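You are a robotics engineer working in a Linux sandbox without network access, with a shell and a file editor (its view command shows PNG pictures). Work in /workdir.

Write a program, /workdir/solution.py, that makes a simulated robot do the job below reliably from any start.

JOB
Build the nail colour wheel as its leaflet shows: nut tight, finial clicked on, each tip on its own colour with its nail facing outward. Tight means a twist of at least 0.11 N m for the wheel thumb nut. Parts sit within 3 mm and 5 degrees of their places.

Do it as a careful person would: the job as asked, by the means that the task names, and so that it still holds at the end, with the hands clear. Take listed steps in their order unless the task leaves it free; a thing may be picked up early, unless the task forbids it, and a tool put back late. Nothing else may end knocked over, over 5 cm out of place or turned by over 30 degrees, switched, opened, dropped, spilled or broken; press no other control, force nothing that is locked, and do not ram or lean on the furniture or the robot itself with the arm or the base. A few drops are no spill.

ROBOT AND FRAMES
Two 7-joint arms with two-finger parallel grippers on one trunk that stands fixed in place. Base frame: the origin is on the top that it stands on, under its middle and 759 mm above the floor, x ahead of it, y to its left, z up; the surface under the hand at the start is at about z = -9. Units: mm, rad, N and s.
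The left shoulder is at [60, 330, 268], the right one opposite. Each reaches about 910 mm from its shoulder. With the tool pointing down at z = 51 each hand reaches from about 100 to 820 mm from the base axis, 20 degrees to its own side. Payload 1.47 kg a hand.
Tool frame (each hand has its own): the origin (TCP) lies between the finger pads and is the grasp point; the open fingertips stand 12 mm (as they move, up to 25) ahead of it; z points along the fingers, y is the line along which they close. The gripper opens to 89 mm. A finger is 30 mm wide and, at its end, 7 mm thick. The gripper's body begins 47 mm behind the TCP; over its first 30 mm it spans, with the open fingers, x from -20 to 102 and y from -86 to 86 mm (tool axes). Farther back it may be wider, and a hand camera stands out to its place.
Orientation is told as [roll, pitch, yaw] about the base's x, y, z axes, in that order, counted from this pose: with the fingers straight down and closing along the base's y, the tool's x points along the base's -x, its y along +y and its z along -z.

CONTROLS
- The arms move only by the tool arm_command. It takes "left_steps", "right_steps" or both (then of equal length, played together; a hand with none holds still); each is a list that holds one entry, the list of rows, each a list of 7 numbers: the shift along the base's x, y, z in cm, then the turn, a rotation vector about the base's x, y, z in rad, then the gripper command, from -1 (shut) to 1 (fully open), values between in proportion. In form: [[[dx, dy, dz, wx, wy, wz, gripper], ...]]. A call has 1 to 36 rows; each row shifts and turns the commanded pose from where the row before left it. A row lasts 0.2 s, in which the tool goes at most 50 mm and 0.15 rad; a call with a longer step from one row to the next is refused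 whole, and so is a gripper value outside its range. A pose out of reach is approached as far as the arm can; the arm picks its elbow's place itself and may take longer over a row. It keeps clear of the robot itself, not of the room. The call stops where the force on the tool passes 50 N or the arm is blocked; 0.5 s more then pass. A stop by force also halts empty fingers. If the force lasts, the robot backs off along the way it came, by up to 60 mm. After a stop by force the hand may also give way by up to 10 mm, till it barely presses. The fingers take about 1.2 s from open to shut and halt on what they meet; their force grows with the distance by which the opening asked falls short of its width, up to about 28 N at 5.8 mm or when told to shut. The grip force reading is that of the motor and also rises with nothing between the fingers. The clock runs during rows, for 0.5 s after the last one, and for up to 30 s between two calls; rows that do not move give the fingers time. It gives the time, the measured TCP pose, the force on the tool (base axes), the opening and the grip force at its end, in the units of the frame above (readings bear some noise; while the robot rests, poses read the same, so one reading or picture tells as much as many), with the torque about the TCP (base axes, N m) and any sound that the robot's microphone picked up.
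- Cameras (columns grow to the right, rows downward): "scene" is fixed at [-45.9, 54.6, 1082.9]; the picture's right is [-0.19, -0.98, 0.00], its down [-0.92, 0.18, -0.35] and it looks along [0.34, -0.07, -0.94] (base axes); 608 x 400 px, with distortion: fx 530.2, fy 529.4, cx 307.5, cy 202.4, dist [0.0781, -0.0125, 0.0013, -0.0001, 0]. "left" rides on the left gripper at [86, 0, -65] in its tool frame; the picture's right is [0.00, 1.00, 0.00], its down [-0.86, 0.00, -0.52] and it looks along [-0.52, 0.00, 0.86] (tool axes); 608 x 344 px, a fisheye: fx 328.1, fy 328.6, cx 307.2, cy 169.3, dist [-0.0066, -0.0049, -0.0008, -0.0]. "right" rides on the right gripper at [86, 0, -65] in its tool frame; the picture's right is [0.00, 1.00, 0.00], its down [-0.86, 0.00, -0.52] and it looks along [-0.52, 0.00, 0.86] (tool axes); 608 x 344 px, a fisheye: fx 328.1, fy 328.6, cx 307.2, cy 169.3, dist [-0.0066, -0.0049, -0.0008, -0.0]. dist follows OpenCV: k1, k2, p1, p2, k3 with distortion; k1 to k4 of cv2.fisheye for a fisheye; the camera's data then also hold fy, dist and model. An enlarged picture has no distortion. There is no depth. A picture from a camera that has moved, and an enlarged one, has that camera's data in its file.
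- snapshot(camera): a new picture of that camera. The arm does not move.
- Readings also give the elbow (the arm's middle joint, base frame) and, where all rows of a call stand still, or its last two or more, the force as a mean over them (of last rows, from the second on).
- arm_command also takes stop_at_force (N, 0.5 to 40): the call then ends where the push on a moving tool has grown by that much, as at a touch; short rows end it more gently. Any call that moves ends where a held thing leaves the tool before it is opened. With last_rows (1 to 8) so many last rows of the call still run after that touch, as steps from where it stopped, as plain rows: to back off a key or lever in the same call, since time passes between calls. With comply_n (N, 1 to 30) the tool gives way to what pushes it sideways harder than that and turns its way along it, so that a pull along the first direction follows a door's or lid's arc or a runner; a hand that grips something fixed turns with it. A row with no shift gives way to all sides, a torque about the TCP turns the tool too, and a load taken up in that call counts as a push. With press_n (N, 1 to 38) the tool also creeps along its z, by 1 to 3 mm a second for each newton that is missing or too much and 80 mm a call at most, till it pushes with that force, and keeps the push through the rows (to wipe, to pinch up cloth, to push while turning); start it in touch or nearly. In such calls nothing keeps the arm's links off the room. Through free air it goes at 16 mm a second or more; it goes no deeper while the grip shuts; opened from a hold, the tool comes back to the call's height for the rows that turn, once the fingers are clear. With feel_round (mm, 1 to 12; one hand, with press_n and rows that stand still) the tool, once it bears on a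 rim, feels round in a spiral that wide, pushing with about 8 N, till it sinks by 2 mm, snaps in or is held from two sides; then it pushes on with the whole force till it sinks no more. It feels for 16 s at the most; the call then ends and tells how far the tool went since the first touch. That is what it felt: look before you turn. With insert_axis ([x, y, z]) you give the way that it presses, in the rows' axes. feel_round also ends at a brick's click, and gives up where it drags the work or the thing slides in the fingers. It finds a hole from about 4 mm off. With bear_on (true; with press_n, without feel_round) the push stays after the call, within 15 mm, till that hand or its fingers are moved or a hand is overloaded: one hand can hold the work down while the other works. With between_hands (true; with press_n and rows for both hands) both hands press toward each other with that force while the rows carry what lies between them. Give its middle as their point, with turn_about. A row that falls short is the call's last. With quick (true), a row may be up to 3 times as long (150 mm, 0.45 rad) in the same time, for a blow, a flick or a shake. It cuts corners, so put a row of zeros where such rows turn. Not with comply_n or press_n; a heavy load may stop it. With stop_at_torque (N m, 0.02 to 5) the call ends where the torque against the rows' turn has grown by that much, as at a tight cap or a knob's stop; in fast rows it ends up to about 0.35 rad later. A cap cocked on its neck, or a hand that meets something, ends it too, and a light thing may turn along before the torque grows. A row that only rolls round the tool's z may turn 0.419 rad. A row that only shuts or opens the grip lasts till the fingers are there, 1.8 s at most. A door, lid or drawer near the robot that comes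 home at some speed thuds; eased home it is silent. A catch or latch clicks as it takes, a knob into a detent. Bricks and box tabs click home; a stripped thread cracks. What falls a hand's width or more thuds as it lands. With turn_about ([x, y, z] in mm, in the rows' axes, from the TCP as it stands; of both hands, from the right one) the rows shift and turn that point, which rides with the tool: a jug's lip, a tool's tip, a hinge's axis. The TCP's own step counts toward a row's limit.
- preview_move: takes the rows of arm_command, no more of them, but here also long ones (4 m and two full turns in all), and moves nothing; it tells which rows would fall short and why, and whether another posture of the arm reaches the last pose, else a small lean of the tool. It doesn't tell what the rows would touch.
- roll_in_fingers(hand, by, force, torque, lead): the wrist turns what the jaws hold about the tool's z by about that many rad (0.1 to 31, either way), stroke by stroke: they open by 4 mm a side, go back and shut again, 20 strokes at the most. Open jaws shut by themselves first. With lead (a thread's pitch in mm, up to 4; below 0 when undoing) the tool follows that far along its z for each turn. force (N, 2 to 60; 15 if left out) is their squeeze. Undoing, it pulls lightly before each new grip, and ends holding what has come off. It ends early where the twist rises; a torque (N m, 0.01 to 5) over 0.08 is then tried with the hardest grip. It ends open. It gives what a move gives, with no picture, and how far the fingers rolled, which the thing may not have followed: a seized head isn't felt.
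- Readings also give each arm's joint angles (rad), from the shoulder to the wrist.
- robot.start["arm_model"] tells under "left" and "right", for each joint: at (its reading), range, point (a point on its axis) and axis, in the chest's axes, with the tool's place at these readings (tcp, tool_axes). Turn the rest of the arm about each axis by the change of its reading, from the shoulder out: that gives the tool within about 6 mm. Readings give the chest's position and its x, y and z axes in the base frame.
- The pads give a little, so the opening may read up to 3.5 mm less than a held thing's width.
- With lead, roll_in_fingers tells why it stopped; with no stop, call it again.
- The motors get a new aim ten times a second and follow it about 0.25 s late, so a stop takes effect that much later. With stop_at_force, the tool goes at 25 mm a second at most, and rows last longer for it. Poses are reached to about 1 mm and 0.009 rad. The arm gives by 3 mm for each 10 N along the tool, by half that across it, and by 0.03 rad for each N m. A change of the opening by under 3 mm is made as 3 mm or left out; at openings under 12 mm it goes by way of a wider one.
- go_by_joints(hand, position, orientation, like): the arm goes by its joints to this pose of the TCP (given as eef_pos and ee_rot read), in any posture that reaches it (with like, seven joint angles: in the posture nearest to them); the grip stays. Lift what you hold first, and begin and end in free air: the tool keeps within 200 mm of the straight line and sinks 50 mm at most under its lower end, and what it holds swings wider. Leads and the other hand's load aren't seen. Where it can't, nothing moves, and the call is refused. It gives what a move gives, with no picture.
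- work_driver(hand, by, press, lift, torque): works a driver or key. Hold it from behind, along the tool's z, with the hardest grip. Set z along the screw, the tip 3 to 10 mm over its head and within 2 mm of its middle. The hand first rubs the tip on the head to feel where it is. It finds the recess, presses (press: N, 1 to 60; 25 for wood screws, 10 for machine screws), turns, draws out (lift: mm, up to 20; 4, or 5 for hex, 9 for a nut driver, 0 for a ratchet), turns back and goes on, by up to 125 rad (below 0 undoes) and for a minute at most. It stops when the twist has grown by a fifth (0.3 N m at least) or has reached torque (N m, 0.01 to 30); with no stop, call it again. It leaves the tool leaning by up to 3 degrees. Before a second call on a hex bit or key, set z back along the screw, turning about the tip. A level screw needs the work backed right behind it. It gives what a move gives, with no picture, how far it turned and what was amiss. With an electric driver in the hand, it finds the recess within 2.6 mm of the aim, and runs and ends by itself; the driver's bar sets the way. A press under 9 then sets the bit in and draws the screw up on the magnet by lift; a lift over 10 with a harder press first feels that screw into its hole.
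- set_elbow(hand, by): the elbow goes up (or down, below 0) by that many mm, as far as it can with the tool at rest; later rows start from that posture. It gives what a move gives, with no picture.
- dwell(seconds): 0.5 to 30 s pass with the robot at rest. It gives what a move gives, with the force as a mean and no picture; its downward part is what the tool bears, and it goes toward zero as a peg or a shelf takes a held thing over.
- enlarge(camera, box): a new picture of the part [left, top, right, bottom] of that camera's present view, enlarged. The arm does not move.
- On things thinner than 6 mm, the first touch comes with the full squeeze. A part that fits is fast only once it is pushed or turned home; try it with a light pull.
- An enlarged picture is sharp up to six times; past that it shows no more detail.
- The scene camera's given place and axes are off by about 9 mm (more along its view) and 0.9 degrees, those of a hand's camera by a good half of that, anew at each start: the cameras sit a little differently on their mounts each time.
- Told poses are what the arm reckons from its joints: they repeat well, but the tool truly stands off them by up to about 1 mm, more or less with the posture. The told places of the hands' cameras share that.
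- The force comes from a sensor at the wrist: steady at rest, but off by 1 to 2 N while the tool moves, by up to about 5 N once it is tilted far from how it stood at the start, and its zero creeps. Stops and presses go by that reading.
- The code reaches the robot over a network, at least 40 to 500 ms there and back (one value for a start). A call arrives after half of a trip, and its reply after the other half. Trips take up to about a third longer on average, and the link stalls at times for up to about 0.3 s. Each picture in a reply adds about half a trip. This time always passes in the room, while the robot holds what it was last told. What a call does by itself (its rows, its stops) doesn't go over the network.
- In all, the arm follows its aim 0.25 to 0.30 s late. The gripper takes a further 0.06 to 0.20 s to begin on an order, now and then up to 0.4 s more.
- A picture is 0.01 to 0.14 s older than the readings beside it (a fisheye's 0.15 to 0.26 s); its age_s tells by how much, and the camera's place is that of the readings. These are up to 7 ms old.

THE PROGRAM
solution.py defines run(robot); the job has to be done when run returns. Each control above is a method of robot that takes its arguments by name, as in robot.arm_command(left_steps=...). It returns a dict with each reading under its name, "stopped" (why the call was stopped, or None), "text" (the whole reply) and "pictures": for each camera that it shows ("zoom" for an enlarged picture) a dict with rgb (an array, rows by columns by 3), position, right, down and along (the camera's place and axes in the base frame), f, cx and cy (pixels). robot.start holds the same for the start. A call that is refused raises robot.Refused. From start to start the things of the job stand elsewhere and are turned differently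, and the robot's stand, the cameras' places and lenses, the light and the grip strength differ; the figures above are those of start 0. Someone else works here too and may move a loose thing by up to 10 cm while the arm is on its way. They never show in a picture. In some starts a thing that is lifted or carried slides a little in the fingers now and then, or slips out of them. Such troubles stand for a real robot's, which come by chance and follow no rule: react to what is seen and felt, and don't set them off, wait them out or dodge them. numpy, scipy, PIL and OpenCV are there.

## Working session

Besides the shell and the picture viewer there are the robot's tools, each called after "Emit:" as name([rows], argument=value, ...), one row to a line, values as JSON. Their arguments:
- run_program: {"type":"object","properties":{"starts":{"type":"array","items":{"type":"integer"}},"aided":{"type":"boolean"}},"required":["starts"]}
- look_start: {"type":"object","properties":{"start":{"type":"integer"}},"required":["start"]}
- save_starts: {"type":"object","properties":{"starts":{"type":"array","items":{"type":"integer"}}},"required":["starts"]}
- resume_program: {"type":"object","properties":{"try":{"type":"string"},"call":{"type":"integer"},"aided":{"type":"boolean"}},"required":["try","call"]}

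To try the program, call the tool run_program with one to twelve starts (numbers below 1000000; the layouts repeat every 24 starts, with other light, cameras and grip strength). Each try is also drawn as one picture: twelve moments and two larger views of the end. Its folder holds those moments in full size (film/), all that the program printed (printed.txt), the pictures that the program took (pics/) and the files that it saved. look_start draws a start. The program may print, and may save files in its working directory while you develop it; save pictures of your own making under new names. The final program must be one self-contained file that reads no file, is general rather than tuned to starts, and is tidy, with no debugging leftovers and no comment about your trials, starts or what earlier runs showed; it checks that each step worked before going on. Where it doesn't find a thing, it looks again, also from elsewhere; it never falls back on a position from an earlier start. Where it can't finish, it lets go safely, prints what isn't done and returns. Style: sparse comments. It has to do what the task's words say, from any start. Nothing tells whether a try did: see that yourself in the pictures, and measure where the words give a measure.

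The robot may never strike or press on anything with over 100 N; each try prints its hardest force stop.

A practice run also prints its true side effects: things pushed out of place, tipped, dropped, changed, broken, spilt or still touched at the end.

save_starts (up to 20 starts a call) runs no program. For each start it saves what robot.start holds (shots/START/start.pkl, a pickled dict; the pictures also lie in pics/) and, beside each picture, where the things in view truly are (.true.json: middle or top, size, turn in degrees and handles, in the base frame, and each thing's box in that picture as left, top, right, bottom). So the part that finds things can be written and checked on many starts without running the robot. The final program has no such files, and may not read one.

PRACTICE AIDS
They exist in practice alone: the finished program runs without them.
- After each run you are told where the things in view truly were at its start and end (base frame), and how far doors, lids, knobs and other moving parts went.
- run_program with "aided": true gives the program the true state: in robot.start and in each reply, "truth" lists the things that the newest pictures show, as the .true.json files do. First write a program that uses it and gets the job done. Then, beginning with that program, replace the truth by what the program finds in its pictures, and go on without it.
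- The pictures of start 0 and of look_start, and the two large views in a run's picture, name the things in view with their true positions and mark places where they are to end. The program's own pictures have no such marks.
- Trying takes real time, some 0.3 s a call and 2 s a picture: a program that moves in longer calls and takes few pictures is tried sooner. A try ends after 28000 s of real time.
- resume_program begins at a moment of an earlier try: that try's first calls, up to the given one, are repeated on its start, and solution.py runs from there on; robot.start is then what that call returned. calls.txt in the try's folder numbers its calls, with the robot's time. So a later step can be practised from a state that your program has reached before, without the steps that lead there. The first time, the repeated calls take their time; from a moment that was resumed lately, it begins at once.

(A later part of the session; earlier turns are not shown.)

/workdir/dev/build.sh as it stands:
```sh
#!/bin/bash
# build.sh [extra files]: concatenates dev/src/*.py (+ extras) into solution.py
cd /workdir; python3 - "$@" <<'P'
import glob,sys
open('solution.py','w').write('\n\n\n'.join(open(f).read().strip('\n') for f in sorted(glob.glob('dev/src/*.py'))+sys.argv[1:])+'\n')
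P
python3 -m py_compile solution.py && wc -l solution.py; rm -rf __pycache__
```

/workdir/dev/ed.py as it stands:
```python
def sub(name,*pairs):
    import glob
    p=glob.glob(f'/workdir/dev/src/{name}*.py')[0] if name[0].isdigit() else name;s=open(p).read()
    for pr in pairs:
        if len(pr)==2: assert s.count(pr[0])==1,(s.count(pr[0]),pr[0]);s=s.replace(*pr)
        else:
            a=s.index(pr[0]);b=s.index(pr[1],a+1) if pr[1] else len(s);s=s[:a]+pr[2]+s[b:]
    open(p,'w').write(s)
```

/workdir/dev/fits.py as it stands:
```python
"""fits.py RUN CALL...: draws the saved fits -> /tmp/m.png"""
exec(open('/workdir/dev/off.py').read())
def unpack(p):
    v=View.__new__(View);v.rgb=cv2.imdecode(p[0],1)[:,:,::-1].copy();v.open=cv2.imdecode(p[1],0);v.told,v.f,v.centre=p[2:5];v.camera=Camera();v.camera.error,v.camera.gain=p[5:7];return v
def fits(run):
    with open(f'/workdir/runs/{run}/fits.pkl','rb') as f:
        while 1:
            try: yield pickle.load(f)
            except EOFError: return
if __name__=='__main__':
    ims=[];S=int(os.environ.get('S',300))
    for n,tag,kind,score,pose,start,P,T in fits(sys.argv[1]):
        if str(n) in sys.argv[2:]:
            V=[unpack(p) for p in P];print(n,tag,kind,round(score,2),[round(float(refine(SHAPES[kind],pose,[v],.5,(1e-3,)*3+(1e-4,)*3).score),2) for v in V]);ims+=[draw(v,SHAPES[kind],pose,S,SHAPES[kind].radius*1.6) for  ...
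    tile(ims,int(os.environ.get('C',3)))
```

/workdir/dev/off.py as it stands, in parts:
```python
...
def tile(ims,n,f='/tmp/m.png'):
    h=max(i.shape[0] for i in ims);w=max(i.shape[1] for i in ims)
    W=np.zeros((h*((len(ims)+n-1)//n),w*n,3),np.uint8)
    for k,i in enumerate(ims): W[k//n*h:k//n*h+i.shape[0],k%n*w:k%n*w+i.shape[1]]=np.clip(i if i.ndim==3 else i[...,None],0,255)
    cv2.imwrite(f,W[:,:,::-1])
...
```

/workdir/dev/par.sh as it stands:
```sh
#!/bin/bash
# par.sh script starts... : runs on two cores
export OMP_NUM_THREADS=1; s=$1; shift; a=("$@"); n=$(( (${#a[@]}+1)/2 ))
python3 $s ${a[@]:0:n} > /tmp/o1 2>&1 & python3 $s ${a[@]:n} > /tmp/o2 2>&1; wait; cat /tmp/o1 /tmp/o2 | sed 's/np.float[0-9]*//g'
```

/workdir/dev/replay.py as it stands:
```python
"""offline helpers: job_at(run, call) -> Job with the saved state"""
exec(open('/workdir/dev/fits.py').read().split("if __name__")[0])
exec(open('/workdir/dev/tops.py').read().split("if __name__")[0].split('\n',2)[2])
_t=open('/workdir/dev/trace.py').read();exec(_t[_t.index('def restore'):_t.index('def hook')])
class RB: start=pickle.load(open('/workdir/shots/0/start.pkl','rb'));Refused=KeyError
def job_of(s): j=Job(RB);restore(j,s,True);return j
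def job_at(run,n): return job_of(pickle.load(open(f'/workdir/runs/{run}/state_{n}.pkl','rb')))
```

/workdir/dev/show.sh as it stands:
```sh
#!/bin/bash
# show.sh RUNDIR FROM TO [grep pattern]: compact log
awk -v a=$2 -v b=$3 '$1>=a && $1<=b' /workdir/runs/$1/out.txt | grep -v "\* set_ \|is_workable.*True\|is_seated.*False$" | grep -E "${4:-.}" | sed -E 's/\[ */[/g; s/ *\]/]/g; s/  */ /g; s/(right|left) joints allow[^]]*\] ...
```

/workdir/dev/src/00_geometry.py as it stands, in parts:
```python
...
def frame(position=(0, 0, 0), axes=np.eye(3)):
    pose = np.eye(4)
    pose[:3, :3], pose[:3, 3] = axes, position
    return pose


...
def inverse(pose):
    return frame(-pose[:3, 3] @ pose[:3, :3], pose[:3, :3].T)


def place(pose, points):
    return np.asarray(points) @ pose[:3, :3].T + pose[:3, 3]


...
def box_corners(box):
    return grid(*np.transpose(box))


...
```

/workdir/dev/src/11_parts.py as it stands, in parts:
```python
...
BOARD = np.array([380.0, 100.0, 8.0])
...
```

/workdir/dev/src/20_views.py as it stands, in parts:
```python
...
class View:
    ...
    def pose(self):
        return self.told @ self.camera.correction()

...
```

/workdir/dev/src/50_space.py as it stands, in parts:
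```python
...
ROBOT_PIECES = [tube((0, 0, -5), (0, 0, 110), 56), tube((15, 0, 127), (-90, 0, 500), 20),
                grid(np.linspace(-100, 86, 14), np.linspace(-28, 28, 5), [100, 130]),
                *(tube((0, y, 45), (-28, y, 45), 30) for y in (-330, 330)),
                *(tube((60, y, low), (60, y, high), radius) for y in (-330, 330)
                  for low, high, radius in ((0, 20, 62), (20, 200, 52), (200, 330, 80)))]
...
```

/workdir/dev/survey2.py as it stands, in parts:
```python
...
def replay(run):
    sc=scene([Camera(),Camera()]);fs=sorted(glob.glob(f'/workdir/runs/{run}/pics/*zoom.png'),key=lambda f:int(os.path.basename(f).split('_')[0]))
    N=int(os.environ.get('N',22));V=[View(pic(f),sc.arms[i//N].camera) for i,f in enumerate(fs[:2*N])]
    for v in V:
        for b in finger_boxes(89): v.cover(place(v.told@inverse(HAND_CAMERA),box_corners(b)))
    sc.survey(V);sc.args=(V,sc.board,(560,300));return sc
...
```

View /tmp/m.png

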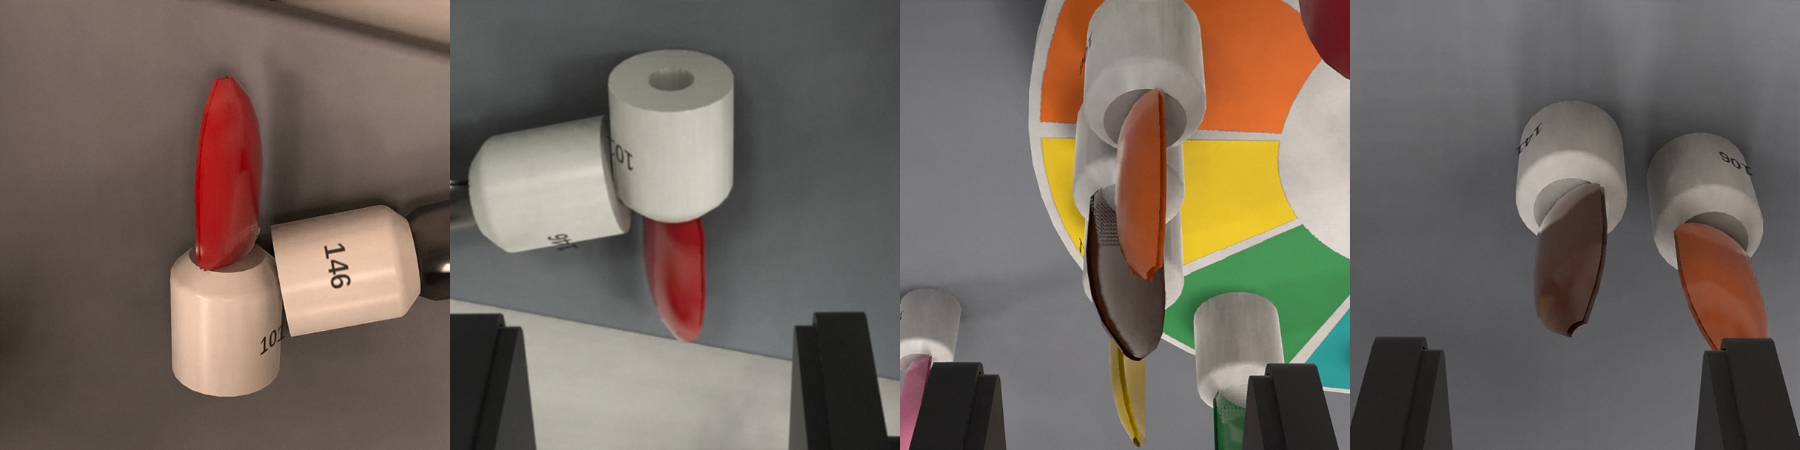

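```bash
cd /workdir && W=200 dev/show.sh 029_start131 1972 2760 'nudge|shift_part|stop|pick|Trying|fit_stack|!!' | awk 'NR<=14 || NR>=62' | head -60; echo; W=200 dev/show.sh 029_start133 891 1867 'nudge|stop|pick|examine' | head -40
```

```text
1972 2999 !! Trouble dropped in ['shift_part', 'try_moving', '<genexpr>', 'try_plan', 'drop_mount'] ([0.36, 364.13, 158.94, -0.65, -0.09, 0.0], array([-0.3, -0.2, -0 , 2.5, -0.1, 1 , -0.6]))
1972 2999 Trying again: dropped
1997 3034 shift_part pink[439.1 486.2 6.1]t90
2007 3045 fit_stack 3 True 0.75 [0.1 0 0.1] [-0 0 -0.2] tilt 0.07
2007 3045 nudge l pink[439.1 486.2 6.1]t90
2020 3064 nudge r pink[439 486.3 5.9]t90
2039 3093 !! NoWay the tip cannot be reached in ['shift_part'] ([1.28, 739.4, 260.77, 0.37, 0.54, 0.0], array([0.9, 0.6, 0.4, 1.3, -0 , 0.7, -0.4]))
2039 3093 Trying again: the tip cannot be reached
2044 3104 shift_part pink[438.5 486.3 6.6]t88
2056 3117 fit_stack 3 True 0.76 [-0.3 0.1 0] [0 0 0] tilt 0.09
2056 3117 nudge l pink[438.5 486.3 6.6]t88
2070 3137 nudge r pink[438.7 486.4 5.8]t90
2090 3166 !! NoWay the tip cannot be reached in ['shift_part'] ([1.15, 700.15, 260.87, 1.03, 0.54, -0.0], array([0.9, 0.7, 0.2, 1.2, 0.4, 1.1, -1.3]))
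2090 3166 Trying again: the tip cannot be reached
2499 3763 Trying again: the tip cannot be reached
2505 3774 shift_part pink[438.4 487 5.4]t82
2518 3789 fit_stack 3 True 0.76 [0 0.3 -0.3] [-0 -0.2 -0] tilt 0.42
2518 3789 nudge l pink[438.4 487 5.4]t82
2532 3810 nudge r pink[438.8 486.3 6]t90
2550 3837 !! NoWay the tip cannot be reached in ['shift_part'] ([1.28, 739.4, 260.87, 0.37, 0.54, 0.0], array([0.9, 0.6, 0.5, 1.3, -0.1, 0.7, -0.4]))
2550 3837 Trying again: the tip cannot be reached
2555 3848 shift_part pink[438.4 486.6 5.6]t88
2568 3862 fit_stack 3 True 0.76 [-0 -0.1 -0.6] [0 0.1 -0] tilt 0.71
2568 3862 nudge l pink[438.4 486.6 5.6]t88
2582 3883 nudge r pink[438.8 486.6 5.9]t90
2600 3910 !! NoWay the tip cannot be reached in ['shift_part'] ([1.28, 739.57, 260.72, 0.37, 0.54, 0.0], array([1 , 0.6, 0.3, 1.3, 0 , 0.7, -0.5]))
2600 3910 Trying again: the tip cannot be reached
2606 3923 shift_part pink[439 486.5 7]t88
2618 3936 fit_stack 3 True 0.75 [-0.1 0.3 -1.2] [-0 0 0] tilt 1.22
2618 3936 nudge l pink[439 486.5 7]t88
2632 3957 nudge r pink[438.7 486.6 5.9]t90
2652 3986 !! NoWay the tip cannot be reached in ['shift_part'] ([1.15, 700.35, 260.74, 1.03, 0.54, 0.0], array([0.9, 0.7, 0.2, 1.2, 0.4, 1.1, -1.3]))
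2652 3986 Trying again: the tip cannot be reached
2657 3996 shift_part pink[438.3 487.1 4.9]t89
2670 4011 fit_stack 3 True 0.63 [-0.2 0.5 -3.9] [0 -0.1 -0] tilt 2.11
2670 4011 nudge l pink[438.3 487.1 4.9]t89
2683 4026 nudge r pink[438.7 486.1 5.7]t90
2702 4056 !! NoWay the tip cannot be reached in ['shift_part'] ([1.28, 739.22, 260.41, 0.37, 0.54, -0.0], array([0.9, 0.6, 0.4, 1.3, -0 , 0.7, -0.4]))
2702 4056 Trying again: the tip cannot be reached
2707 4066 shift_part pink[438.3 486 6.7]t89
2719 4080 fit_stack 3 False 0.2 [0.1 4.2 -1.7] [-3.2 -1.3 -1.3] tilt 4.87
2742 4106 fit_stack 3 False 0.13 [0.4 -2.8 -5.4] [-3.6 -2.7 1.4] tilt 6.72
2742 4106 !! Trouble the wheel is not to be seen in ['measure_stack'] ([0.38, 212.37, 207.19, -1.55, 0.0, 0.0], array([-0.2, -1 , -0.1, 2.8, -0.1, 1.3, -1.4]))
2742 4106 Trying again: the wheel is not to be seen
2744 4109 shift_part pink[438.3 486 6.7]t89
2753 4117 fit_stack 3 False 0.13 [1.6 -2.2 -3.7] [-5.9 -2.1 -1.2] tilt 7.81

 912 1519 examine r [409 -175 20] -> yellow[408.7 -178 13.8]t91 0.68 err[0.7 -0 0.8] T91
 922 1531 nudge r yellow[408.7 -178 13.8]t91
 934 1546 examine r [409 -178 14] tip -> yellow[408.6 -178.1 13.6]t91 0.67 err[0.6 -0.1 0.6] T91
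 942 1560 * stop_=5 [383.8 -147.3 33.7] F [0.4 -0.8 0.5] TOUCH
 957 1584 examine r [398 -173 14] tip -> yellow[411 -182.8 12.8]t91 0.71 err[-0 -0.8 -0.2] T91
 967 1595 nudge r yellow[411 -182.8 12.8]t91
 976 1605 examine r [411 -183 13] tip -> yellow[411.4 -182.9 13.4]t91 0.67 err[0.4 -0.9 0.4] T91
 976 1605 nudge l yellow[411.4 -182.9 13.4]t91
 993 1637 examine l [411 -183 13] tip -> yellow[411.6 -182.9 13.1]t90 0.65 err[0.6 -0.9 0.1] T91
1015 1670 nudge r yellow[411.6 -182.9 13.1]t90
1027 1684 examine r [412 -183 13] tip -> yellow[411.8 -182.7 13.9]t91 0.67 err[0.8 -0.7 0.9] T91
1027 1684 nudge l yellow[411.8 -182.7 13.9]t91
1043 1714 examine l [412 -183 14] tip -> yellow[411.7 -182.7 13]t90 0.65 err[0.7 -0.7 0] T91
1065 1748 nudge r yellow[411.7 -182.7 13]t90
1077 1762 examine r [412 -183 13] tip -> yellow[411.8 -182.6 14]t91 0.68 err[0.8 -0.6 1] T91
1077 1762 nudge l yellow[411.8 -182.6 14]t91
1094 1794 examine l [412 -183 14] tip -> yellow[411.8 -182.7 13]t90 0.65 err[0.8 -0.7 -0] T91
1115 1826 nudge r yellow[411.8 -182.7 13]t90
1127 1840 examine r [412 -183 13] tip -> yellow[411.6 -182.6 13.7]t91 0.66 err[0.6 -0.6 0.7] T91
1127 1840 nudge l yellow[411.6 -182.6 13.7]t91
1144 1871 examine l [412 -183 14] tip -> yellow[411.6 -182.7 13]t90 0.65 err[0.6 -0.7 -0] T91
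1165 1903 nudge r yellow[411.6 -182.7 13]t90
1177 1917 examine r [412 -183 13] tip -> yellow[411.5 -182.7 13.5]t91 0.66 err[0.5 -0.7 0.5] T91
1177 1917 nudge l yellow[411.5 -182.7 13.5]t91
1194 1949 examine l [412 -183 14] tip -> yellow[411.7 -182.9 13.1]t91 0.66 err[0.7 -0.9 0.1] T91
1215 1981 nudge r yellow[411.7 -182.9 13.1]t91
1227 1994 examine r [412 -183 13] tip -> yellow[411.5 -182.7 13.5]t91 0.68 err[0.5 -0.7 0.5] T91
1227 1994 nudge l yellow[411.5 -182.7 13.5]t91
1244 2026 examine l [411 -183 13] tip -> yellow[411.7 -182.6 13]t91 0.65 err[0.7 -0.6 -0] T91
1265 2058 nudge r yellow[411.7 -182.6 13]t91
1277 2072 examine r [412 -183 13] tip -> yellow[411.8 -182.9 13.5]t91 0.67 err[0.8 -0.9 0.5] T91
1277 2072 nudge l yellow[411.8 -182.9 13.5]t91
1294 2104 examine l [412 -183 13] tip -> yellow[411.6 -182.6 13.2]t91 0.65 err[0.6 -0.6 0.2] T91
1315 2136 nudge r yellow[411.6 -182.6 13.2]t91
1327 2150 examine r [412 -183 13] tip -> yellow[411.7 -182.4 14.2]t91 0.66 err[0.7 -0.4 1.2] T91
1327 2150 nudge l yellow[411.7 -182.4 14.2]t91
1345 2183 examine l [412 -182 14] tip -> yellow[411.8 -182.7 13.1]t91 0.65 err[0.8 -0.7 0.1] T91
1366 2215 nudge r yellow[411.8 -182.7 13.1]t91
1378 2229 examine r [412 -183 13] tip -> yellow[411.6 -182.6 13.7]t91 0.67 err[0.6 -0.6 0.7] T91
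1378 2229 nudge l yellow[411.6 -182.6 13.7]t91
```

```bash
cd /workdir && cat dev/src/00_geometry.py | sed -n 1,107p; for d in runs/02[2489]_start*; do [ -f $d/out.txt ] && W=170 dev/show.sh $(basename $d) 0 100000 'left the tool|has slipped|does not sit' | grep -v Trying | grep '\*\|slipped\|sit right' | sed "s/^/$(basename $d) /"; done | cut -c1-150
```

```text
"""Builds the nail colour wheel: collar, wheel, nut and finial on the foot, then the ten tips.

Poses are 4x4 matrices in the base frame (mm, rad). A part's origin is the middle of its underside.
"""
import contextlib
import copy
import functools
import itertools
import re
from collections import Counter, namedtuple

import cv2
import numpy as np
from scipy import ndimage
from scipy.spatial import cKDTree
from scipy.spatial.transform import Rotation

X, Y, Z = np.eye(3)


# ---------------------------------------------------------------- geometry

def norm(v):
    return np.linalg.norm(v, axis=-1)


def unit(v):
    return v / np.maximum(norm(v), 1e-9)[..., None]


def dot(a, b):
    return np.einsum('...i,...i->...', a, b)


def wrap(angle):
    return (angle + np.pi) % (2 * np.pi) - np.pi


def ramp(value, low, high):
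    return np.clip((value - low) / (high - low), 0, 1)


def around(count):
    return np.arange(count) * 2 * np.pi / count


def grid(*axes):
    return np.stack(np.meshgrid(*axes, indexing='ij'), -1).reshape(-1, len(axes)).astype(float)


def frame(position=(0, 0, 0), axes=np.eye(3)):
    pose = np.eye(4)
    pose[:3, :3], pose[:3, 3] = axes, position
    return pose


def turn(vector):
    return frame(axes=cv2.Rodrigues(np.asarray(vector, float))[0])


def inverse(pose):
    return frame(-pose[:3, 3] @ pose[:3, :3], pose[:3, :3].T)


def place(pose, points):
    return np.asarray(points) @ pose[:3, :3].T + pose[:3, 3]


def rotation_between(a, b):
    return Rotation.from_matrix(b[:3, :3] @ a[:3, :3].T).as_rotvec()


def blend(a, b, share):
    return frame(a[:3, 3] + (b - a)[:3, 3] * share, (turn(rotation_between(a, b) * share) @ a)[:3, :3])


def is_near(a, b, distance, angle):
    return norm((a - b)[:3, 3]) < distance and norm(rotation_between(a, b)) < angle


def tilt_of(pose):
    return np.arccos(np.clip(pose[2, 2], -1, 1))


def bearing(v):
    return np.arctan2(v[1], v[0])


def segment_distance(points, a, b):
    along = np.clip((points - a) @ (b - a) / ((b - a) @ (b - a)), 0, 1)
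    return norm(points - a - along[:, None] * (b - a))


def box_corners(box):
    return grid(*np.transpose(box))


class Trouble(Exception):
    """A step that did not work out."""


class NoWay(Trouble):
    """A pose that the arm cannot get to."""


class Gone(Trouble):
    """A part that has been looked for in vain."""
024_start101 3163 5116 * [98.5 99.4 158.2] F [-1.4 0.1 -0.3] heard: thud | stops so far: 1, the hardest at 76 N | the held thing left the tool; the co
024_start78  664 1098 * [481.2 214.3 185.9] F [-0.5 0.3 -0.4] heard: thud | the held thing left the tool; the commanded pose is now the measured one
024_start78  706 1164 * [426.6 155.2 61] F [0.2 0.4 -0.3] the held thing left the tool; the commanded pose is now the measured one
024_start78  815 1310 * [449.2 186.5 62.1] F [0.2 0.4 0] the held thing left the tool; the commanded pose is now the measured one
024_start95  627 1314 * [556.3 -268.1 105.3] F [-0.8 0.4 -0.1] the held thing left the tool; the commanded pose is now the measured one
024_start95  967 1936 * [544.6 -390.6 140.4] F [-0.8 0 -0.2] heard: thud | the held thing left the tool; the commanded pose is now the measured one
028_start131  604 980 * [379.4 230.1 118.1] F [0.3 -0.2 0.4] the held thing left the tool; the commanded pose is now the measured one
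029_start123  495 715 * [388.7 335 133.2] F [-0.1 -0.3 0.2] the held thing left the tool; the commanded pose is now the measured one
029_start123 1443 2289 * [428.7 400.7 142.3] F [1.9 -0.6 -5.6] the held thing left the tool; the commanded pose is now the measured one
029_start123 1788 2790 * [388.2 283.9 146] F [-0.2 0.4 0.4] heard: thud | the held thing left the tool; the commanded pose is now the measured one
029_start123 1944 3027 * [496.8 474.5 348.5] F [-0.3 0 0.3] heard: thud | the held thing left the tool; the commanded pose is now the measured one
029_start123 2855 4424 * [469.5 322.2 176.8] F [0 0.1 0] heard: thud | the held thing left the tool; the commanded pose is now the measured one
029_start131 1076 1703 * [389.4 632.2 149.7] F [0.4 -0.5 -0.1] the held thing left the tool; the commanded pose is now the measured one
029_start132  764 1277 * [428.6 145.3 132.1] F [-0.1 0.3 -0.2] the held thing left the tool; the commanded pose is now the measured one
029_start140 10813 18963 * [294.3 -220.4 74.6] F [0.6 1.1 2.3] the held thing left the tool; the commanded pose is now the measured one
029_start140 11097 19552 * [303.7 -185.7 138.8] F [1.1 0.8 3.1] the held thing left the tool; the commanded pose is now the measured one
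```

```bash
cd /workdir && W=230 dev/show.sh 029_start122 380 560 | grep -v go_b | head -50
```

```text
 384 498 examine r [369 -216 33] collar -> collar[369 -216.6 33.5]t0 0.67 err[0 0.4 2.5] T0
 384 498 is_seated collar[369 -216.6 33.5]t0 True [0.8 -1 0.8] 0.0
 384 498 add wheel
 384 498 shift_part wheel[149.7 -105.7 11]t0
 393 507 examine r [150 -106 11] wheel -> wheel[148.9 -107.5 13.6]t0 0.77 err[-1.1 -0.5 2.6] T0
 401 520 pick r wheel[148.9 -107.5 13.6]t0 0.7 [1.2 1 -0] polar [1.18, 244.69, 36.91, -0.51, -0.35, 0.0] bite 10.12 gap 31.5 q [0.3 -0.1 0.8 2.8 0.3 0.8 0.2]
 409 527 check_hold r 0.59 0.59 d [1.6 -0.3 -0.7] [0 -0.2 0] gap 31.5 err[0.4 0 2.6] T0
 409 527 aim_at_seat r
 410 527 * stop_=5 [-0.2 -0 50.8] F [0.3 -1 -1.4] 
 412 531 * stop_=6 [-0.2 0.5 0.7] F [0.2 -1 0.5] TOUCH
 414 540 mount r q [0 -0.1 0.2 2.5 0.3 1 0.6]
 424 550 examine r [368 -215 59] wheel -> wheel[368.9 -215.3 59.8]t0 0.76 err[-0.1 0.7 2.8] T0
 424 550 is_seated wheel[368.9 -215.3 59.8]t0 True [0.6 0.3 1.1] 0.06
 424 550 add nut
 424 550 shift_part nut[256.7 -273.6 0.6]t11
 424 550 measure_stack l 7
 454 589 fit_stack 7 True 0.78 [0.5 -0.1 -2.8] [0.1 -0.1 -0] tilt 0.14 [-1.3 0.1 -0.4 -0.6 1.6 -1.4]
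 465 604 examine l [257 -274 1] nut -> nut[257.6 -273.8 0.5]t11 0.7 err[0.6 0.2 -0.5] T11
 473 619 pick l nut[257.6 -273.8 0.5]t11 0.65 [0.1 -0 0] polar [-1.26, 634.98, 26.69, -0.96, -0.01, -0.02] bite 5.99 gap 25.5 q [1.1 0.8 0.1 1.5 -0.2 0.9 -0.9]
 478 624 check_hold l 0.66 0.66 d [0.2 -0 -0.2] [0 -0.4 0.1] gap 25.5 err[0.5 0.2 0.1] T1
 479 624 fit_stack 1 True 0.75 [-0.2 -0.2 0] [0 0 -0] tilt 0.14
 480 624 aim_at_seat l post 0.37 [0.8 0 0]
 481 624 * stop_=5 [-0.3 0 28] F [0.1 0.1 -0.2] 
 483 628 * stop_=6 [0.3 0 6.3] F [-1 1.8 3.3] 
 485 635 mount l q [0.9 0.5 0.1 1.6 0.1 0.9 -0.9]
 495 644 examine l [369 -216 82] nut -> nut[369.4 -215.8 81.9]t0 0.64 err[0.4 0.2 -0.1] T0
 495 644 is_seated nut[369.4 -215.8 81.9]t0 True [0.3 -0.1 6.4] 0.0
 495 644 tighten r
 509 671 * roll [368.7 -216 101.4] F [0.4 -1.4 -0.2] fingers rolled: 19.199 | strokes: 7
 510 737 * roll [368 -216.2 99.1] F [0.2 -1.3 0.1] fingers rolled: 15.708 | strokes: 6
 511 799 * roll [368.6 -216.7 98.7] F [0.3 -1 -0.4] fingers rolled: 2.304 | strokes: 3 | stopped: the twist at the wrist rose to the torque asked for
 523 838 examine r [369 -216 82] nut -> nut[368.8 -216 78.2]t0 0.61 err[-0.2 -0 2.2] T0
 523 838 !! Trouble the nut is not tight in ['tighten'] ([0.62, 281.58, 190.75, 0.25, -0.0, 0.0], array([0.9, -0.7, -0.3, 2.7, -0.2, 1.1, -0.1]))
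 523 838 Trying again: the nut is not tight
 523 838 recover 
 524 840 add nut
 524 840 is_seated nut[368.8 -216 78.2]t0 True [-0.4 -0.4 2.7] 0.0
 524 840 tighten r
 529 846 * roll [369.4 -215.9 99.3] F [0.4 -1 -0.3] fingers rolled: 0.017 | strokes: 2 | stopped: the twist at the wrist rose to the torque asked for
 541 873 examine r [369 -216 78] nut -> nut[368.6 -215.8 77.9]t0 0.57 err[-0.4 0.2 1.9] T0
 541 873 !! Trouble the nut is not tight in ['tighten'] ([0.13, 260.97, 186.85, 2.3, -0.0, 0.0], array([0.3, -0.7, -0.2, 2.8, -0.1, 1.1, -2.2]))
 541 873 Trying again: the nut is not tight
 541 873 recover 
 543 876 add nut
 543 876 is_seated nut[368.6 -215.8 77.9]t0 True [-0.5 -0.2 2.4] 0.0
 543 876 tighten r
 548 885 * roll [369.9 -215.6 99.3] F [0.2 -0.7 -0.4] fingers rolled: 0.017 | strokes: 2 | stopped: the twist at the wrist rose to the torque asked for
```

```bash
cd /workdir
cat dev/mockfrom.py; cat dev/mock.py; cat dev/onwheel.py
```

```text
"""mockfrom.py RUN:CALL:NAME...: planner test from a saved state"""
exec(open('/workdir/dev/mock.py').read().split("if __name__")[0])
_t=open('/workdir/dev/trace.py').read();exec(_t[_t.index('def restore'):_t.index('def hook')])
for a in sys.argv[1:]:
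    run,n,name=a.split(':');rb=R();rb.w=0;J=M(rb);J.mc=[];J.n=0;O=[];ALL=True;t0=time.time()
    restore(J,pickle.load(open(f'/workdir/runs/{run}/state_{n}.pkl','rb')))
    for x in J.arms: rb.put(x.name,x.aim)
    for x in J.arms: x.reply=dict(rb.r)
    print(a,J.persist(J.add,name,tries=6),*O,f'{time.time()-t0:.0f}s',flush=True)
"""planner test without physics or pictures: mock.py START[:OTHER] (OTHER = robot stand of another start)"""
exec(open('/workdir/dev/off.py').read())
ALL=bool(os.environ.get('ALL'))
START=pickle.load(open('/workdir/shots/0/start.pkl','rb'))
def canon(W): return W['board'] if place(inverse(W['board']),W['leaflet'][:3,3])[1]>0 else W['board']@turn(Z*np.pi)
def world(a):
    a=a.split(':');W=pickle.load(open(f'/workdir/dev/worlds/{a[0]}.pkl','rb'))
    if len(a)>1:
        M=canon(world(a[1]))@inverse(canon(W));M[2,3]=0
        W=dict(parts={k:M@p for k,p in W['parts'].items()},table=W['table'],board=M@W['board'],leaflet=M@W['leaflet'],clutter=place(M,W['clutter']))
    return W
class R:
    Refused=KeyError;start=START
    def __init__(s): s.r={k:v for k,v in START.items() if k!='pictures'};s.r.update(stopped=None,text='rose to the torque heard: snap');s.t=0
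    def put(s,h,p):
        s.r[h+'_eef_pos']=p[:3,3];s.r[h+'_ee_rot']=Rotation.from_matrix((p@POINT_DOWN)[:3,:3]).as_euler('ZYX')[::-1]
        a=J.arms[h=='right'];s.r[h+'_joint angles']=[0]*6+[a.side*a.polar(p)[3]]
    def arm_command(s,**k):
        h='left' if 'left_steps' in k else 'right';p=tool_pose(s.r[h+'_eef_pos'],*s.r[h+'_ee_rot'][::-1])
        for r in k[h+'_steps'][0]:
            assert norm(np.array(r[:3]))<=5 and norm(np.array(r[3:6]))<=.15 and abs(r[6])<=1,r
            p=frame(p[:3,3]+10*np.array(r[:3]),(turn(r[3:6])@p)[:3,:3]);s.t+=.2
        s.put(h,p);g=(r[6]+1)/2*89
        if g<1 and s.r[h+'_finger_gap']>1: g=0 if not s.w else s.w
        s.r[h+'_finger_gap']=g;s.t+=.8;return dict(s.r)
    def preview_move(s,**k): return s.r
    def enlarge(s,**k): return dict(pictures=dict(zoom=START['pictures']['left']))
    def roll_in_fingers(s,**k): J.parts['nut'].pose=J.seat(J.parts['nut']);return dict(s.r)
    def go_by_joints(s,**k): return dict(s.r)
    set_elbow=go_by_joints
refine=lambda shape,pose,*a,**k:Fit(.6,pose);wheel_misfit=lambda *a:0
class M(Job):
    def take_stock(j):
        j.parts={k:Part(k,p) for k,p in W['parts'].items()};j.table,j.board,j.clutter=W['table'],W['board'],W['clutter'];j.leaflet=Part('leaflet',W['leaflet'])
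        for a in j.arms: rb.put(a.name,a.pose_at(j.rest_pose(a)));a.reply=dict(rb.r);a.aim=a.pose
    def seek(j,*a): pass
    def examine(j,arm,point,kind=None,count=3):
        p=min(j.parts.values(),key=lambda p:norm(p.middle-point));n=len(j.look(arm,point,40,3))
        if n<3: O.append(f'views{n}')
        return p
    def pick(j,arm,part,g):
        rb.w=span(part,g);t=part.pose@g;c=j.space([part]).clearance(t,rb.w+SPARE)
        j.note=f"{part.kind[:3]}{np.degrees(tilt_of(part.pose)):.0f}{'' if arm is j.builder else '*'}(r{arm.polar(frame(part.middle))[1]:.0f} l{np.degrees(lean_of(t)):.0f} b{bite(part,g):.1f} c{c:.0f}{'' if is_sidewise(g) else 'E%.0f'%np.degrees(np.arccos(min(1,abs(g[2,1]))))})";j.odd=ALL or c<4 or bite(part,g)<3.5 or not is_sidewise(g);j.n+=1
        Job.pick(j,arm,part,g)
    def set_down(j,arm,goal):
        p=arm.held;l=lean_of(goal@inverse(arm.hold));Job.set_down(j,arm,goal);rb.w=0
        p.pose=levelled(p.shape,goal) if tilt_of(goal)<.4 else goal;d=(p.cloud[:,2]-j.ground(p.cloud)).min();p.pose=frame(-d*Z)@p.pose
        if j.odd or tilt_of(goal)>.5 or p.kind=='wheel': O.append(j.note+f">{np.degrees(tilt_of(goal)):.0f}/l{np.degrees(l):.0f}"+(f'/drop{d:.0f}' if d>1 else ''))
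    def mount(j,arm,goal):
        p=arm.held;j.mc.append(j.space().clearance(goal@inverse(arm.hold),rb.w+SPARE));Job.mount(j,arm,goal);rb.w=0;p.pose=goal
        if j.odd: O.append(j.note)
if __name__=='__main__':
  for a in sys.argv[1:]:
    W=world(a);rb=R();rb.w=0;J=M(rb);J.mc=[];J.n=0;O=[];t0=time.time();_p=print;print=lambda *x:O.append('['+x[0][14:]+']') if '['+x[0][14:]+']' not in O else 0
    try: J.build();J.stand_clear()
    except Trouble as e: O.append(str(e))
    except Exception as e:
        import traceback;O.append(repr(e)+str([(x.name,x.lineno) for x in traceback.extract_tb(e.__traceback__)][-4:]))
    print=_p;print(a,f'{len(J.stack)}/{len(J.parts)} n{J.n}',f'{time.time()-t0:.0f}s/{rb.t:.0f}',f'mc{min(J.mc,default=0):.0f}',*O,flush=True)
"""onwheel.py on|under N: can the planner retrieve a fallen tip?"""
exec(open('/workdir/dev/mock.py').read().split("if __name__")[0])
mode=sys.argv[1];rng=np.random.default_rng(1);res=[]
for it in range(int(os.environ.get('N',30))):
    W=world(['39','33','27'][it%3]);rb=R();rb.w=0;J=M(rb);J.mc=[];J.n=0;O=[];J.take_stock();J.choose_site();k=5+int(os.environ.get('K',rng.integers(10)))
    J.parts['foot'].pose=frame(J.site);J.stack=[J.parts['foot']]
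    for n in LEAFLET_ORDER[1:k]: p=J.parts[n];p.pose=J.seat(p)@turn(Z*rng.uniform(0,6)*(n=='wheel'));J.stack.append(p)
    for p in [p for p in J.loose() if norm(p.middle-J.site)<230]:
        if p.name!=LEAFLET_ORDER[k]: del J.parts[p.name]
    part=J.parts[LEAFLET_ORDER[k]];w=J.parts['wheel'].pose
    while 1:
        r=np.sqrt(rng.uniform(*((20**2,int(os.environ.get('RMAX',80))**2) if mode=='on' else (65**2,115**2))));z=14 if mode=='on' else -37
        part.pose=w@turn(Z*rng.uniform(0,7))@frame((r,0,z))@turn(Z*rng.uniform(0,7))@turn(Y*1.59)@turn(Z*rng.uniform(0,7))@frame(-12*Z)
        c=place(inverse(w),part.cloud);rr=norm(c[:,:2]);obs=place(inverse(w),J.space([part]).cloud);obs=obs[(obs[:,2]>7)&(obs[:,2]<24)]
        if (rr.min()>16 and cKDTree(obs[:,:2]).query(c[:,:2])[0].min()>1.5) if mode=='on' else rr.min()>60: break
    if mode!='on': part.pose[2,3]-=(part.cloud[:,2]-J.ground(part.cloud)).min()
    J.measured={(a,J.parts['wheel']) for a in J.arms};J.note='';t0=time.time()
    p0=part.middle;ang=np.degrees(np.arccos(part.pose[:2,2]@unit((place(part.pose,12*Z)-w[:3,3])[:2])))
    ok=' '
    try:
        for _ in range(10):
            J.note='';n0=len(J.stack);p0=part.middle;J.shift_part(part,True)
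            if len(J.stack)<n0: ok+='-'
            elif not J.note: ok+='p'
            elif norm(p0-part.middle)>1: ok+=J.note[J.note.find(' ')+1:];break
    except Trouble as e: ok+='FAIL)'
    res.append(f'r{r:.0f}k{k-5}a{ang:.0f} {ok[ok.find(" ")+1:-1] if ok!="FAIL" else ok}')
print(mode,'; '.join(sorted(res,key=lambda s:int(s[1:s.index('k')]))))
```

```bash
cd /workdir && PYTHONPATH=dev python3 - <<'E'
from ed import sub
sub('00',("    return frame(-pose[:3, 3] @ pose[:3, :3], pose[:3, :3].T)","    return np.linalg.inv(pose)"))
E
dev/build.sh; for x in 123:1023 131:2039 132:2051 133:993 139:1808 139:2373 140:894 123:2204; do r=029_start${x%:*}; W=150 dev/show.sh $r 0 ${x#*:} ' shift_part' | tail -1 | sed "s/^/$r /"; done
W=200 dev/show.sh 029_start133 1867 2090 | grep -v go_b | tail -12;  W=200 dev/show.sh 029_start139 1395 1900 'nudge|stop|pick|examine|Trying' | head -40
```

```text
2232 solution.py
029_start123  988 1609 shift_part yellow[424.3 417.2 61.1]t91
029_start131 1997 3034 shift_part pink[439.1 486.2 6.1]t90
029_start132 2010 3324 shift_part brown[539.9 218.9 3.5]t89
029_start133  957 1584 shift_part yellow[411 -182.8 12.8]t91
029_start139 1751 2554 shift_part brown[443.6 470.1 8.9]t92
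029_start139 2334 3390 shift_part pink[478.9 364 11]t64
029_start140  851 1573 shift_part yellow[439.4 -219.4 10.9]t90
029_start123 2180 3365 shift_part red[600.9 416.9 3.6]t90
2058 3269 measure_stack r
2067 3279 fit_stack 3 True 0.38 [0.1 -0.4 -0.5] [-0.5 0.6 -0.8] tilt 10.34
2077 3291 examine r [350 -182 81] tip -> black[350.1 -182.6 80.9]t0 0.68 err[0.1 -0.6 0.9] yaw-0.2 T0
2085 3308 pick r black[350.1 -182.6 80.9]t0 0.62 [-0 0.2 -0] polar [0.47, 325.45, 89.06, 1.02, -0.0, -0.0] bite 10.0 gap 17.9 q [1 -0.3 -0.5 2.7 -0.2 0.7 -0.9]
2086 3310 !! NoWay there is no room to put the tip in ['aim_at_seat', 'carry'] ([0.47, 325.43, 129.19, 1.02, -0.0, -0.0], array([0.9, -0.4, -0.5, 2.7, -0.2, 0.8, -0.8]))
2086 3310 aim_at_seat r
2086 3310 mount r q [0.9 -0.4 -0.5 2.7 -0.2 0.8 -0.8]
2086 3310 Trying again: there is no room to put the tip
2086 3310 recover 
2087 3311 put_aside r
2089 3313 set_down [272.4 -52.7 3.7] [0.92, 349.31, 66.95, -0.39, -0.0, 0.0]
2090 3313 * stop_=5 [-0.1 0.6 5.5] F [0.2 -0.7 0.2] 
1395 2076 Trying again: dropped
1418 2104 examine l [433 486 8] -> brown[433.7 484.7 9.1]t92 0.63 err[-0.3 -1.3 0.1] T92
1427 2113 nudge l brown[433.7 484.7 9.1]t92
1438 2124 examine l [434 485 9] tip -> brown[433.8 484.7 8.8]t92 0.62 err[-0.2 -1.3 -0.2] T92
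1447 2140 * stop_=5 [448.5 495.7 28] F [-0.1 0.4 0.7] TOUCH
1463 2164 examine l [443 477 9] tip -> brown[438.8 476.4 8.5]t92 0.53 err[-0.2 -0.6 -0.5] T92
1473 2176 nudge l brown[438.8 476.4 8.5]t92
1484 2187 examine l [439 476 9] tip -> brown[438.9 476.5 9.3]t92 0.59 err[-0.1 -0.5 0.3] T92
1484 2187 nudge r brown[438.9 476.5 9.3]t92
1504 2219 examine r [439 476 9] tip -> 0.16 
1504 2219 !! Trouble the tip is no longer in its place in ['nudge', 'locate'] ([1.28, 730.53, 264.05, 0.37, 0.54, 0.0], array([1 , 0.6, 0.3, 1.4, 0.1, 0.7, -0.5]))
1504 2219 Trying again: the tip is no longer in its place
1530 2256 examine l [490 648 10] -> 0.16 
1559 2292 examine l [459 454 15] tip 5 -> 0.3 
1559 2292 examine l [459 454 14] -> 0.3 
1568 2303 examine l [476 507 3] -> 0.16 
1577 2314 examine l [270 581 -1] -> 0.13 
1601 2354 examine l [350 392 56] -> red[338.7 397.2 75.8]t0 0.65 err[-0.3 -0.8 -0.2] yaw-0.4 T0
1611 2365 examine l [431 443 59] -> 0.18 
1620 2377 examine l [409 363 52] -> 0.15 
1630 2386 examine l [345 409 52] -> red[338.7 397.3 76.3]t0 0.65 err[-0.3 -0.7 0.3] yaw0.5 T0
1670 2440 examine l [439 476 9] -> brown[439 476.4 8.7]t92 0.5 err[0 -0.6 -0.3] T92
1679 2450 nudge l brown[439 476.4 8.7]t92
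1692 2464 examine l [439 476 9] tip -> brown[438.9 476.7 8.5]t92 0.54 err[-0.1 -0.3 -0.5] T92
1701 2478 * stop_=5 [388.4 532.9 55.1] F [-0.7 -0.4 1.1] TOUCH
1702 2480 * stop_=4 [388.6 533.5 54.4] F [-0.6 -0.4 2] TOUCH
1703 2483 !! Trouble the fingers met something on their way to the tip in ['nudge', 'reach_in'] ([0.56, 386.66, 55.28, -2.13, 1.0, -0.01], array([-1.1, 0.6, 0.3, 1.9, 0.4, 1.5, -2.7]))
1703 2483 Trying again: the fingers met something on their way to the tip
1715 2496 nudge l brown[438.9 476.7 8.5]t92
1727 2515 examine l [439 477 9] tip -> brown[439.3 476 9]t92 0.51 err[0.3 -1 -0] T92
1735 2529 * stop_=5 [451.1 489.8 28.2] F [-0.5 0.1 1] TOUCH
1751 2554 examine l [446 470 9] tip -> brown[443.6 470.1 8.9]t92 0.51 err[-0.4 -0.9 -0.1] T91
1762 2567 nudge l brown[443.6 470.1 8.9]t92
1773 2579 examine l [444 470 9] tip -> brown[443.5 470.1 9.4]t91 0.53 err[-0.5 -0.9 0.4] T91
1773 2579 nudge r brown[443.5 470.1 9.4]t91
1808 2623 examine r [462 475 12] tip 5 -> brown[475.3 480.4 2.2]t88 0.48 err[-0.7 -0.6 1.2] T91
1808 2623 examine r [444 470 9] tip -> brown[475.3 480.4 2.2]t88 0.48 err[-0.7 -0.6 1.2] T91
1808 2623 Trying again: the tip cannot be reached
1827 2650 nudge l brown[475.3 480.4 2.2]t88
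1837 2662 examine l [475 480 2] tip -> brown[476.1 480.1 1.3]t91 0.61 err[0.1 -0.9 0.3] T91
```

```bash
cd /workdir && cat > dev/plan_view.py <<'E'
"""plan_view.py RUN:CALL:NAME... -> /tmp/m.png, top views of saved states"""
exec(open('/workdir/dev/replay.py').read())
def plan(j,name,S=480,k=.55):
    im=np.full((S,S,3),255,np.uint8);c=j.parts['foot'].middle*.8
    px=lambda p:np.column_stack([S/2-(p[:,1]-c[1])*k,S/2-(p[:,0]-c[0])*k]).astype(int)
    cv2.fillConvexPoly(im,cv2.convexHull(px(place(j.board,box_corners([-BOARD,BOARD])))),(215,215,215))
    for cl,col in [(np.vstack(ROBOT_PIECES),(0,0,0)),(j.clutter,(0,160,160)),(j.leaflet.cloud,(120,120,255))]+[(p.cloud,(255,0,0) if p.name==name else (0,140,0) if p in j.stack else (0,0,200)) for p in j.parts.values()]:
        for q in px(cl): cv2.circle(im,tuple(map(int,q)),0,col,-1)
    return im
if __name__=='__main__':
    ims=[]
    for a in sys.argv[1:]:
        r,n,name=a.split(':');im=plan(job_at(r,n),name);cv2.putText(im,a,(5,15),0,.5,(0,0,0));ims.append(im)
    tile(ims,3)
E
C="029_start131:1997:pink 029_start132:2010:brown 029_start133:957:yellow 029_start139:1751:brown 029_start140:851:yellow 029_start123:2180:red"; python3 dev/plan_view.py $C; dev/par.sh dev/mockfrom.py $C | cut -c1-300
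```

```text
Trying again: the tip cannot be reached
Trying again: the tip cannot be reached
Trying again: the tip cannot be reached
Trying again: the tip cannot be reached
Trying again: the tip cannot be reached
Trying again: the tip cannot be reached
029_start131:1997:pink False 11s
Trying again: the tip cannot be reached
Trying again: the tip cannot be reached
Trying again: the tip cannot be reached
Trying again: the tip cannot be reached
Trying again: the tip cannot be reached
Trying again: the tip cannot be reached
029_start132:2010:brown False 14s
Trying again: the tip cannot be reached
Trying again: the tip cannot be reached
Trying again: the tip cannot be reached
Trying again: the tip cannot be reached
Trying again: the tip cannot be reached
Trying again: the tip cannot be reached
029_start133:957:yellow False 16s
Trying again: the tip cannot be reached
Trying again: the tip cannot be reached
Trying again: the tip cannot be reached
Trying again: the tip cannot be reached
Trying again: the tip cannot be reached
029_start139:1751:brown False 12s
Trying again: the tip cannot be reached
Trying again: the tip cannot be reached
Trying again: the tip cannot be reached
Trying again: the tip cannot be reached
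Trying again: the tip cannot be reached
Trying again: the tip cannot be reached
029_start140:851:yellow False 16s
Trying again: the tip cannot be reached
Trying again: the tip cannot be reached
Trying again: the tip cannot be reached
Trying again: the tip cannot be reached
Trying again: the tip cannot be reached
Trying again: the tip cannot be reached
029_start123:2180:red False 7s
```

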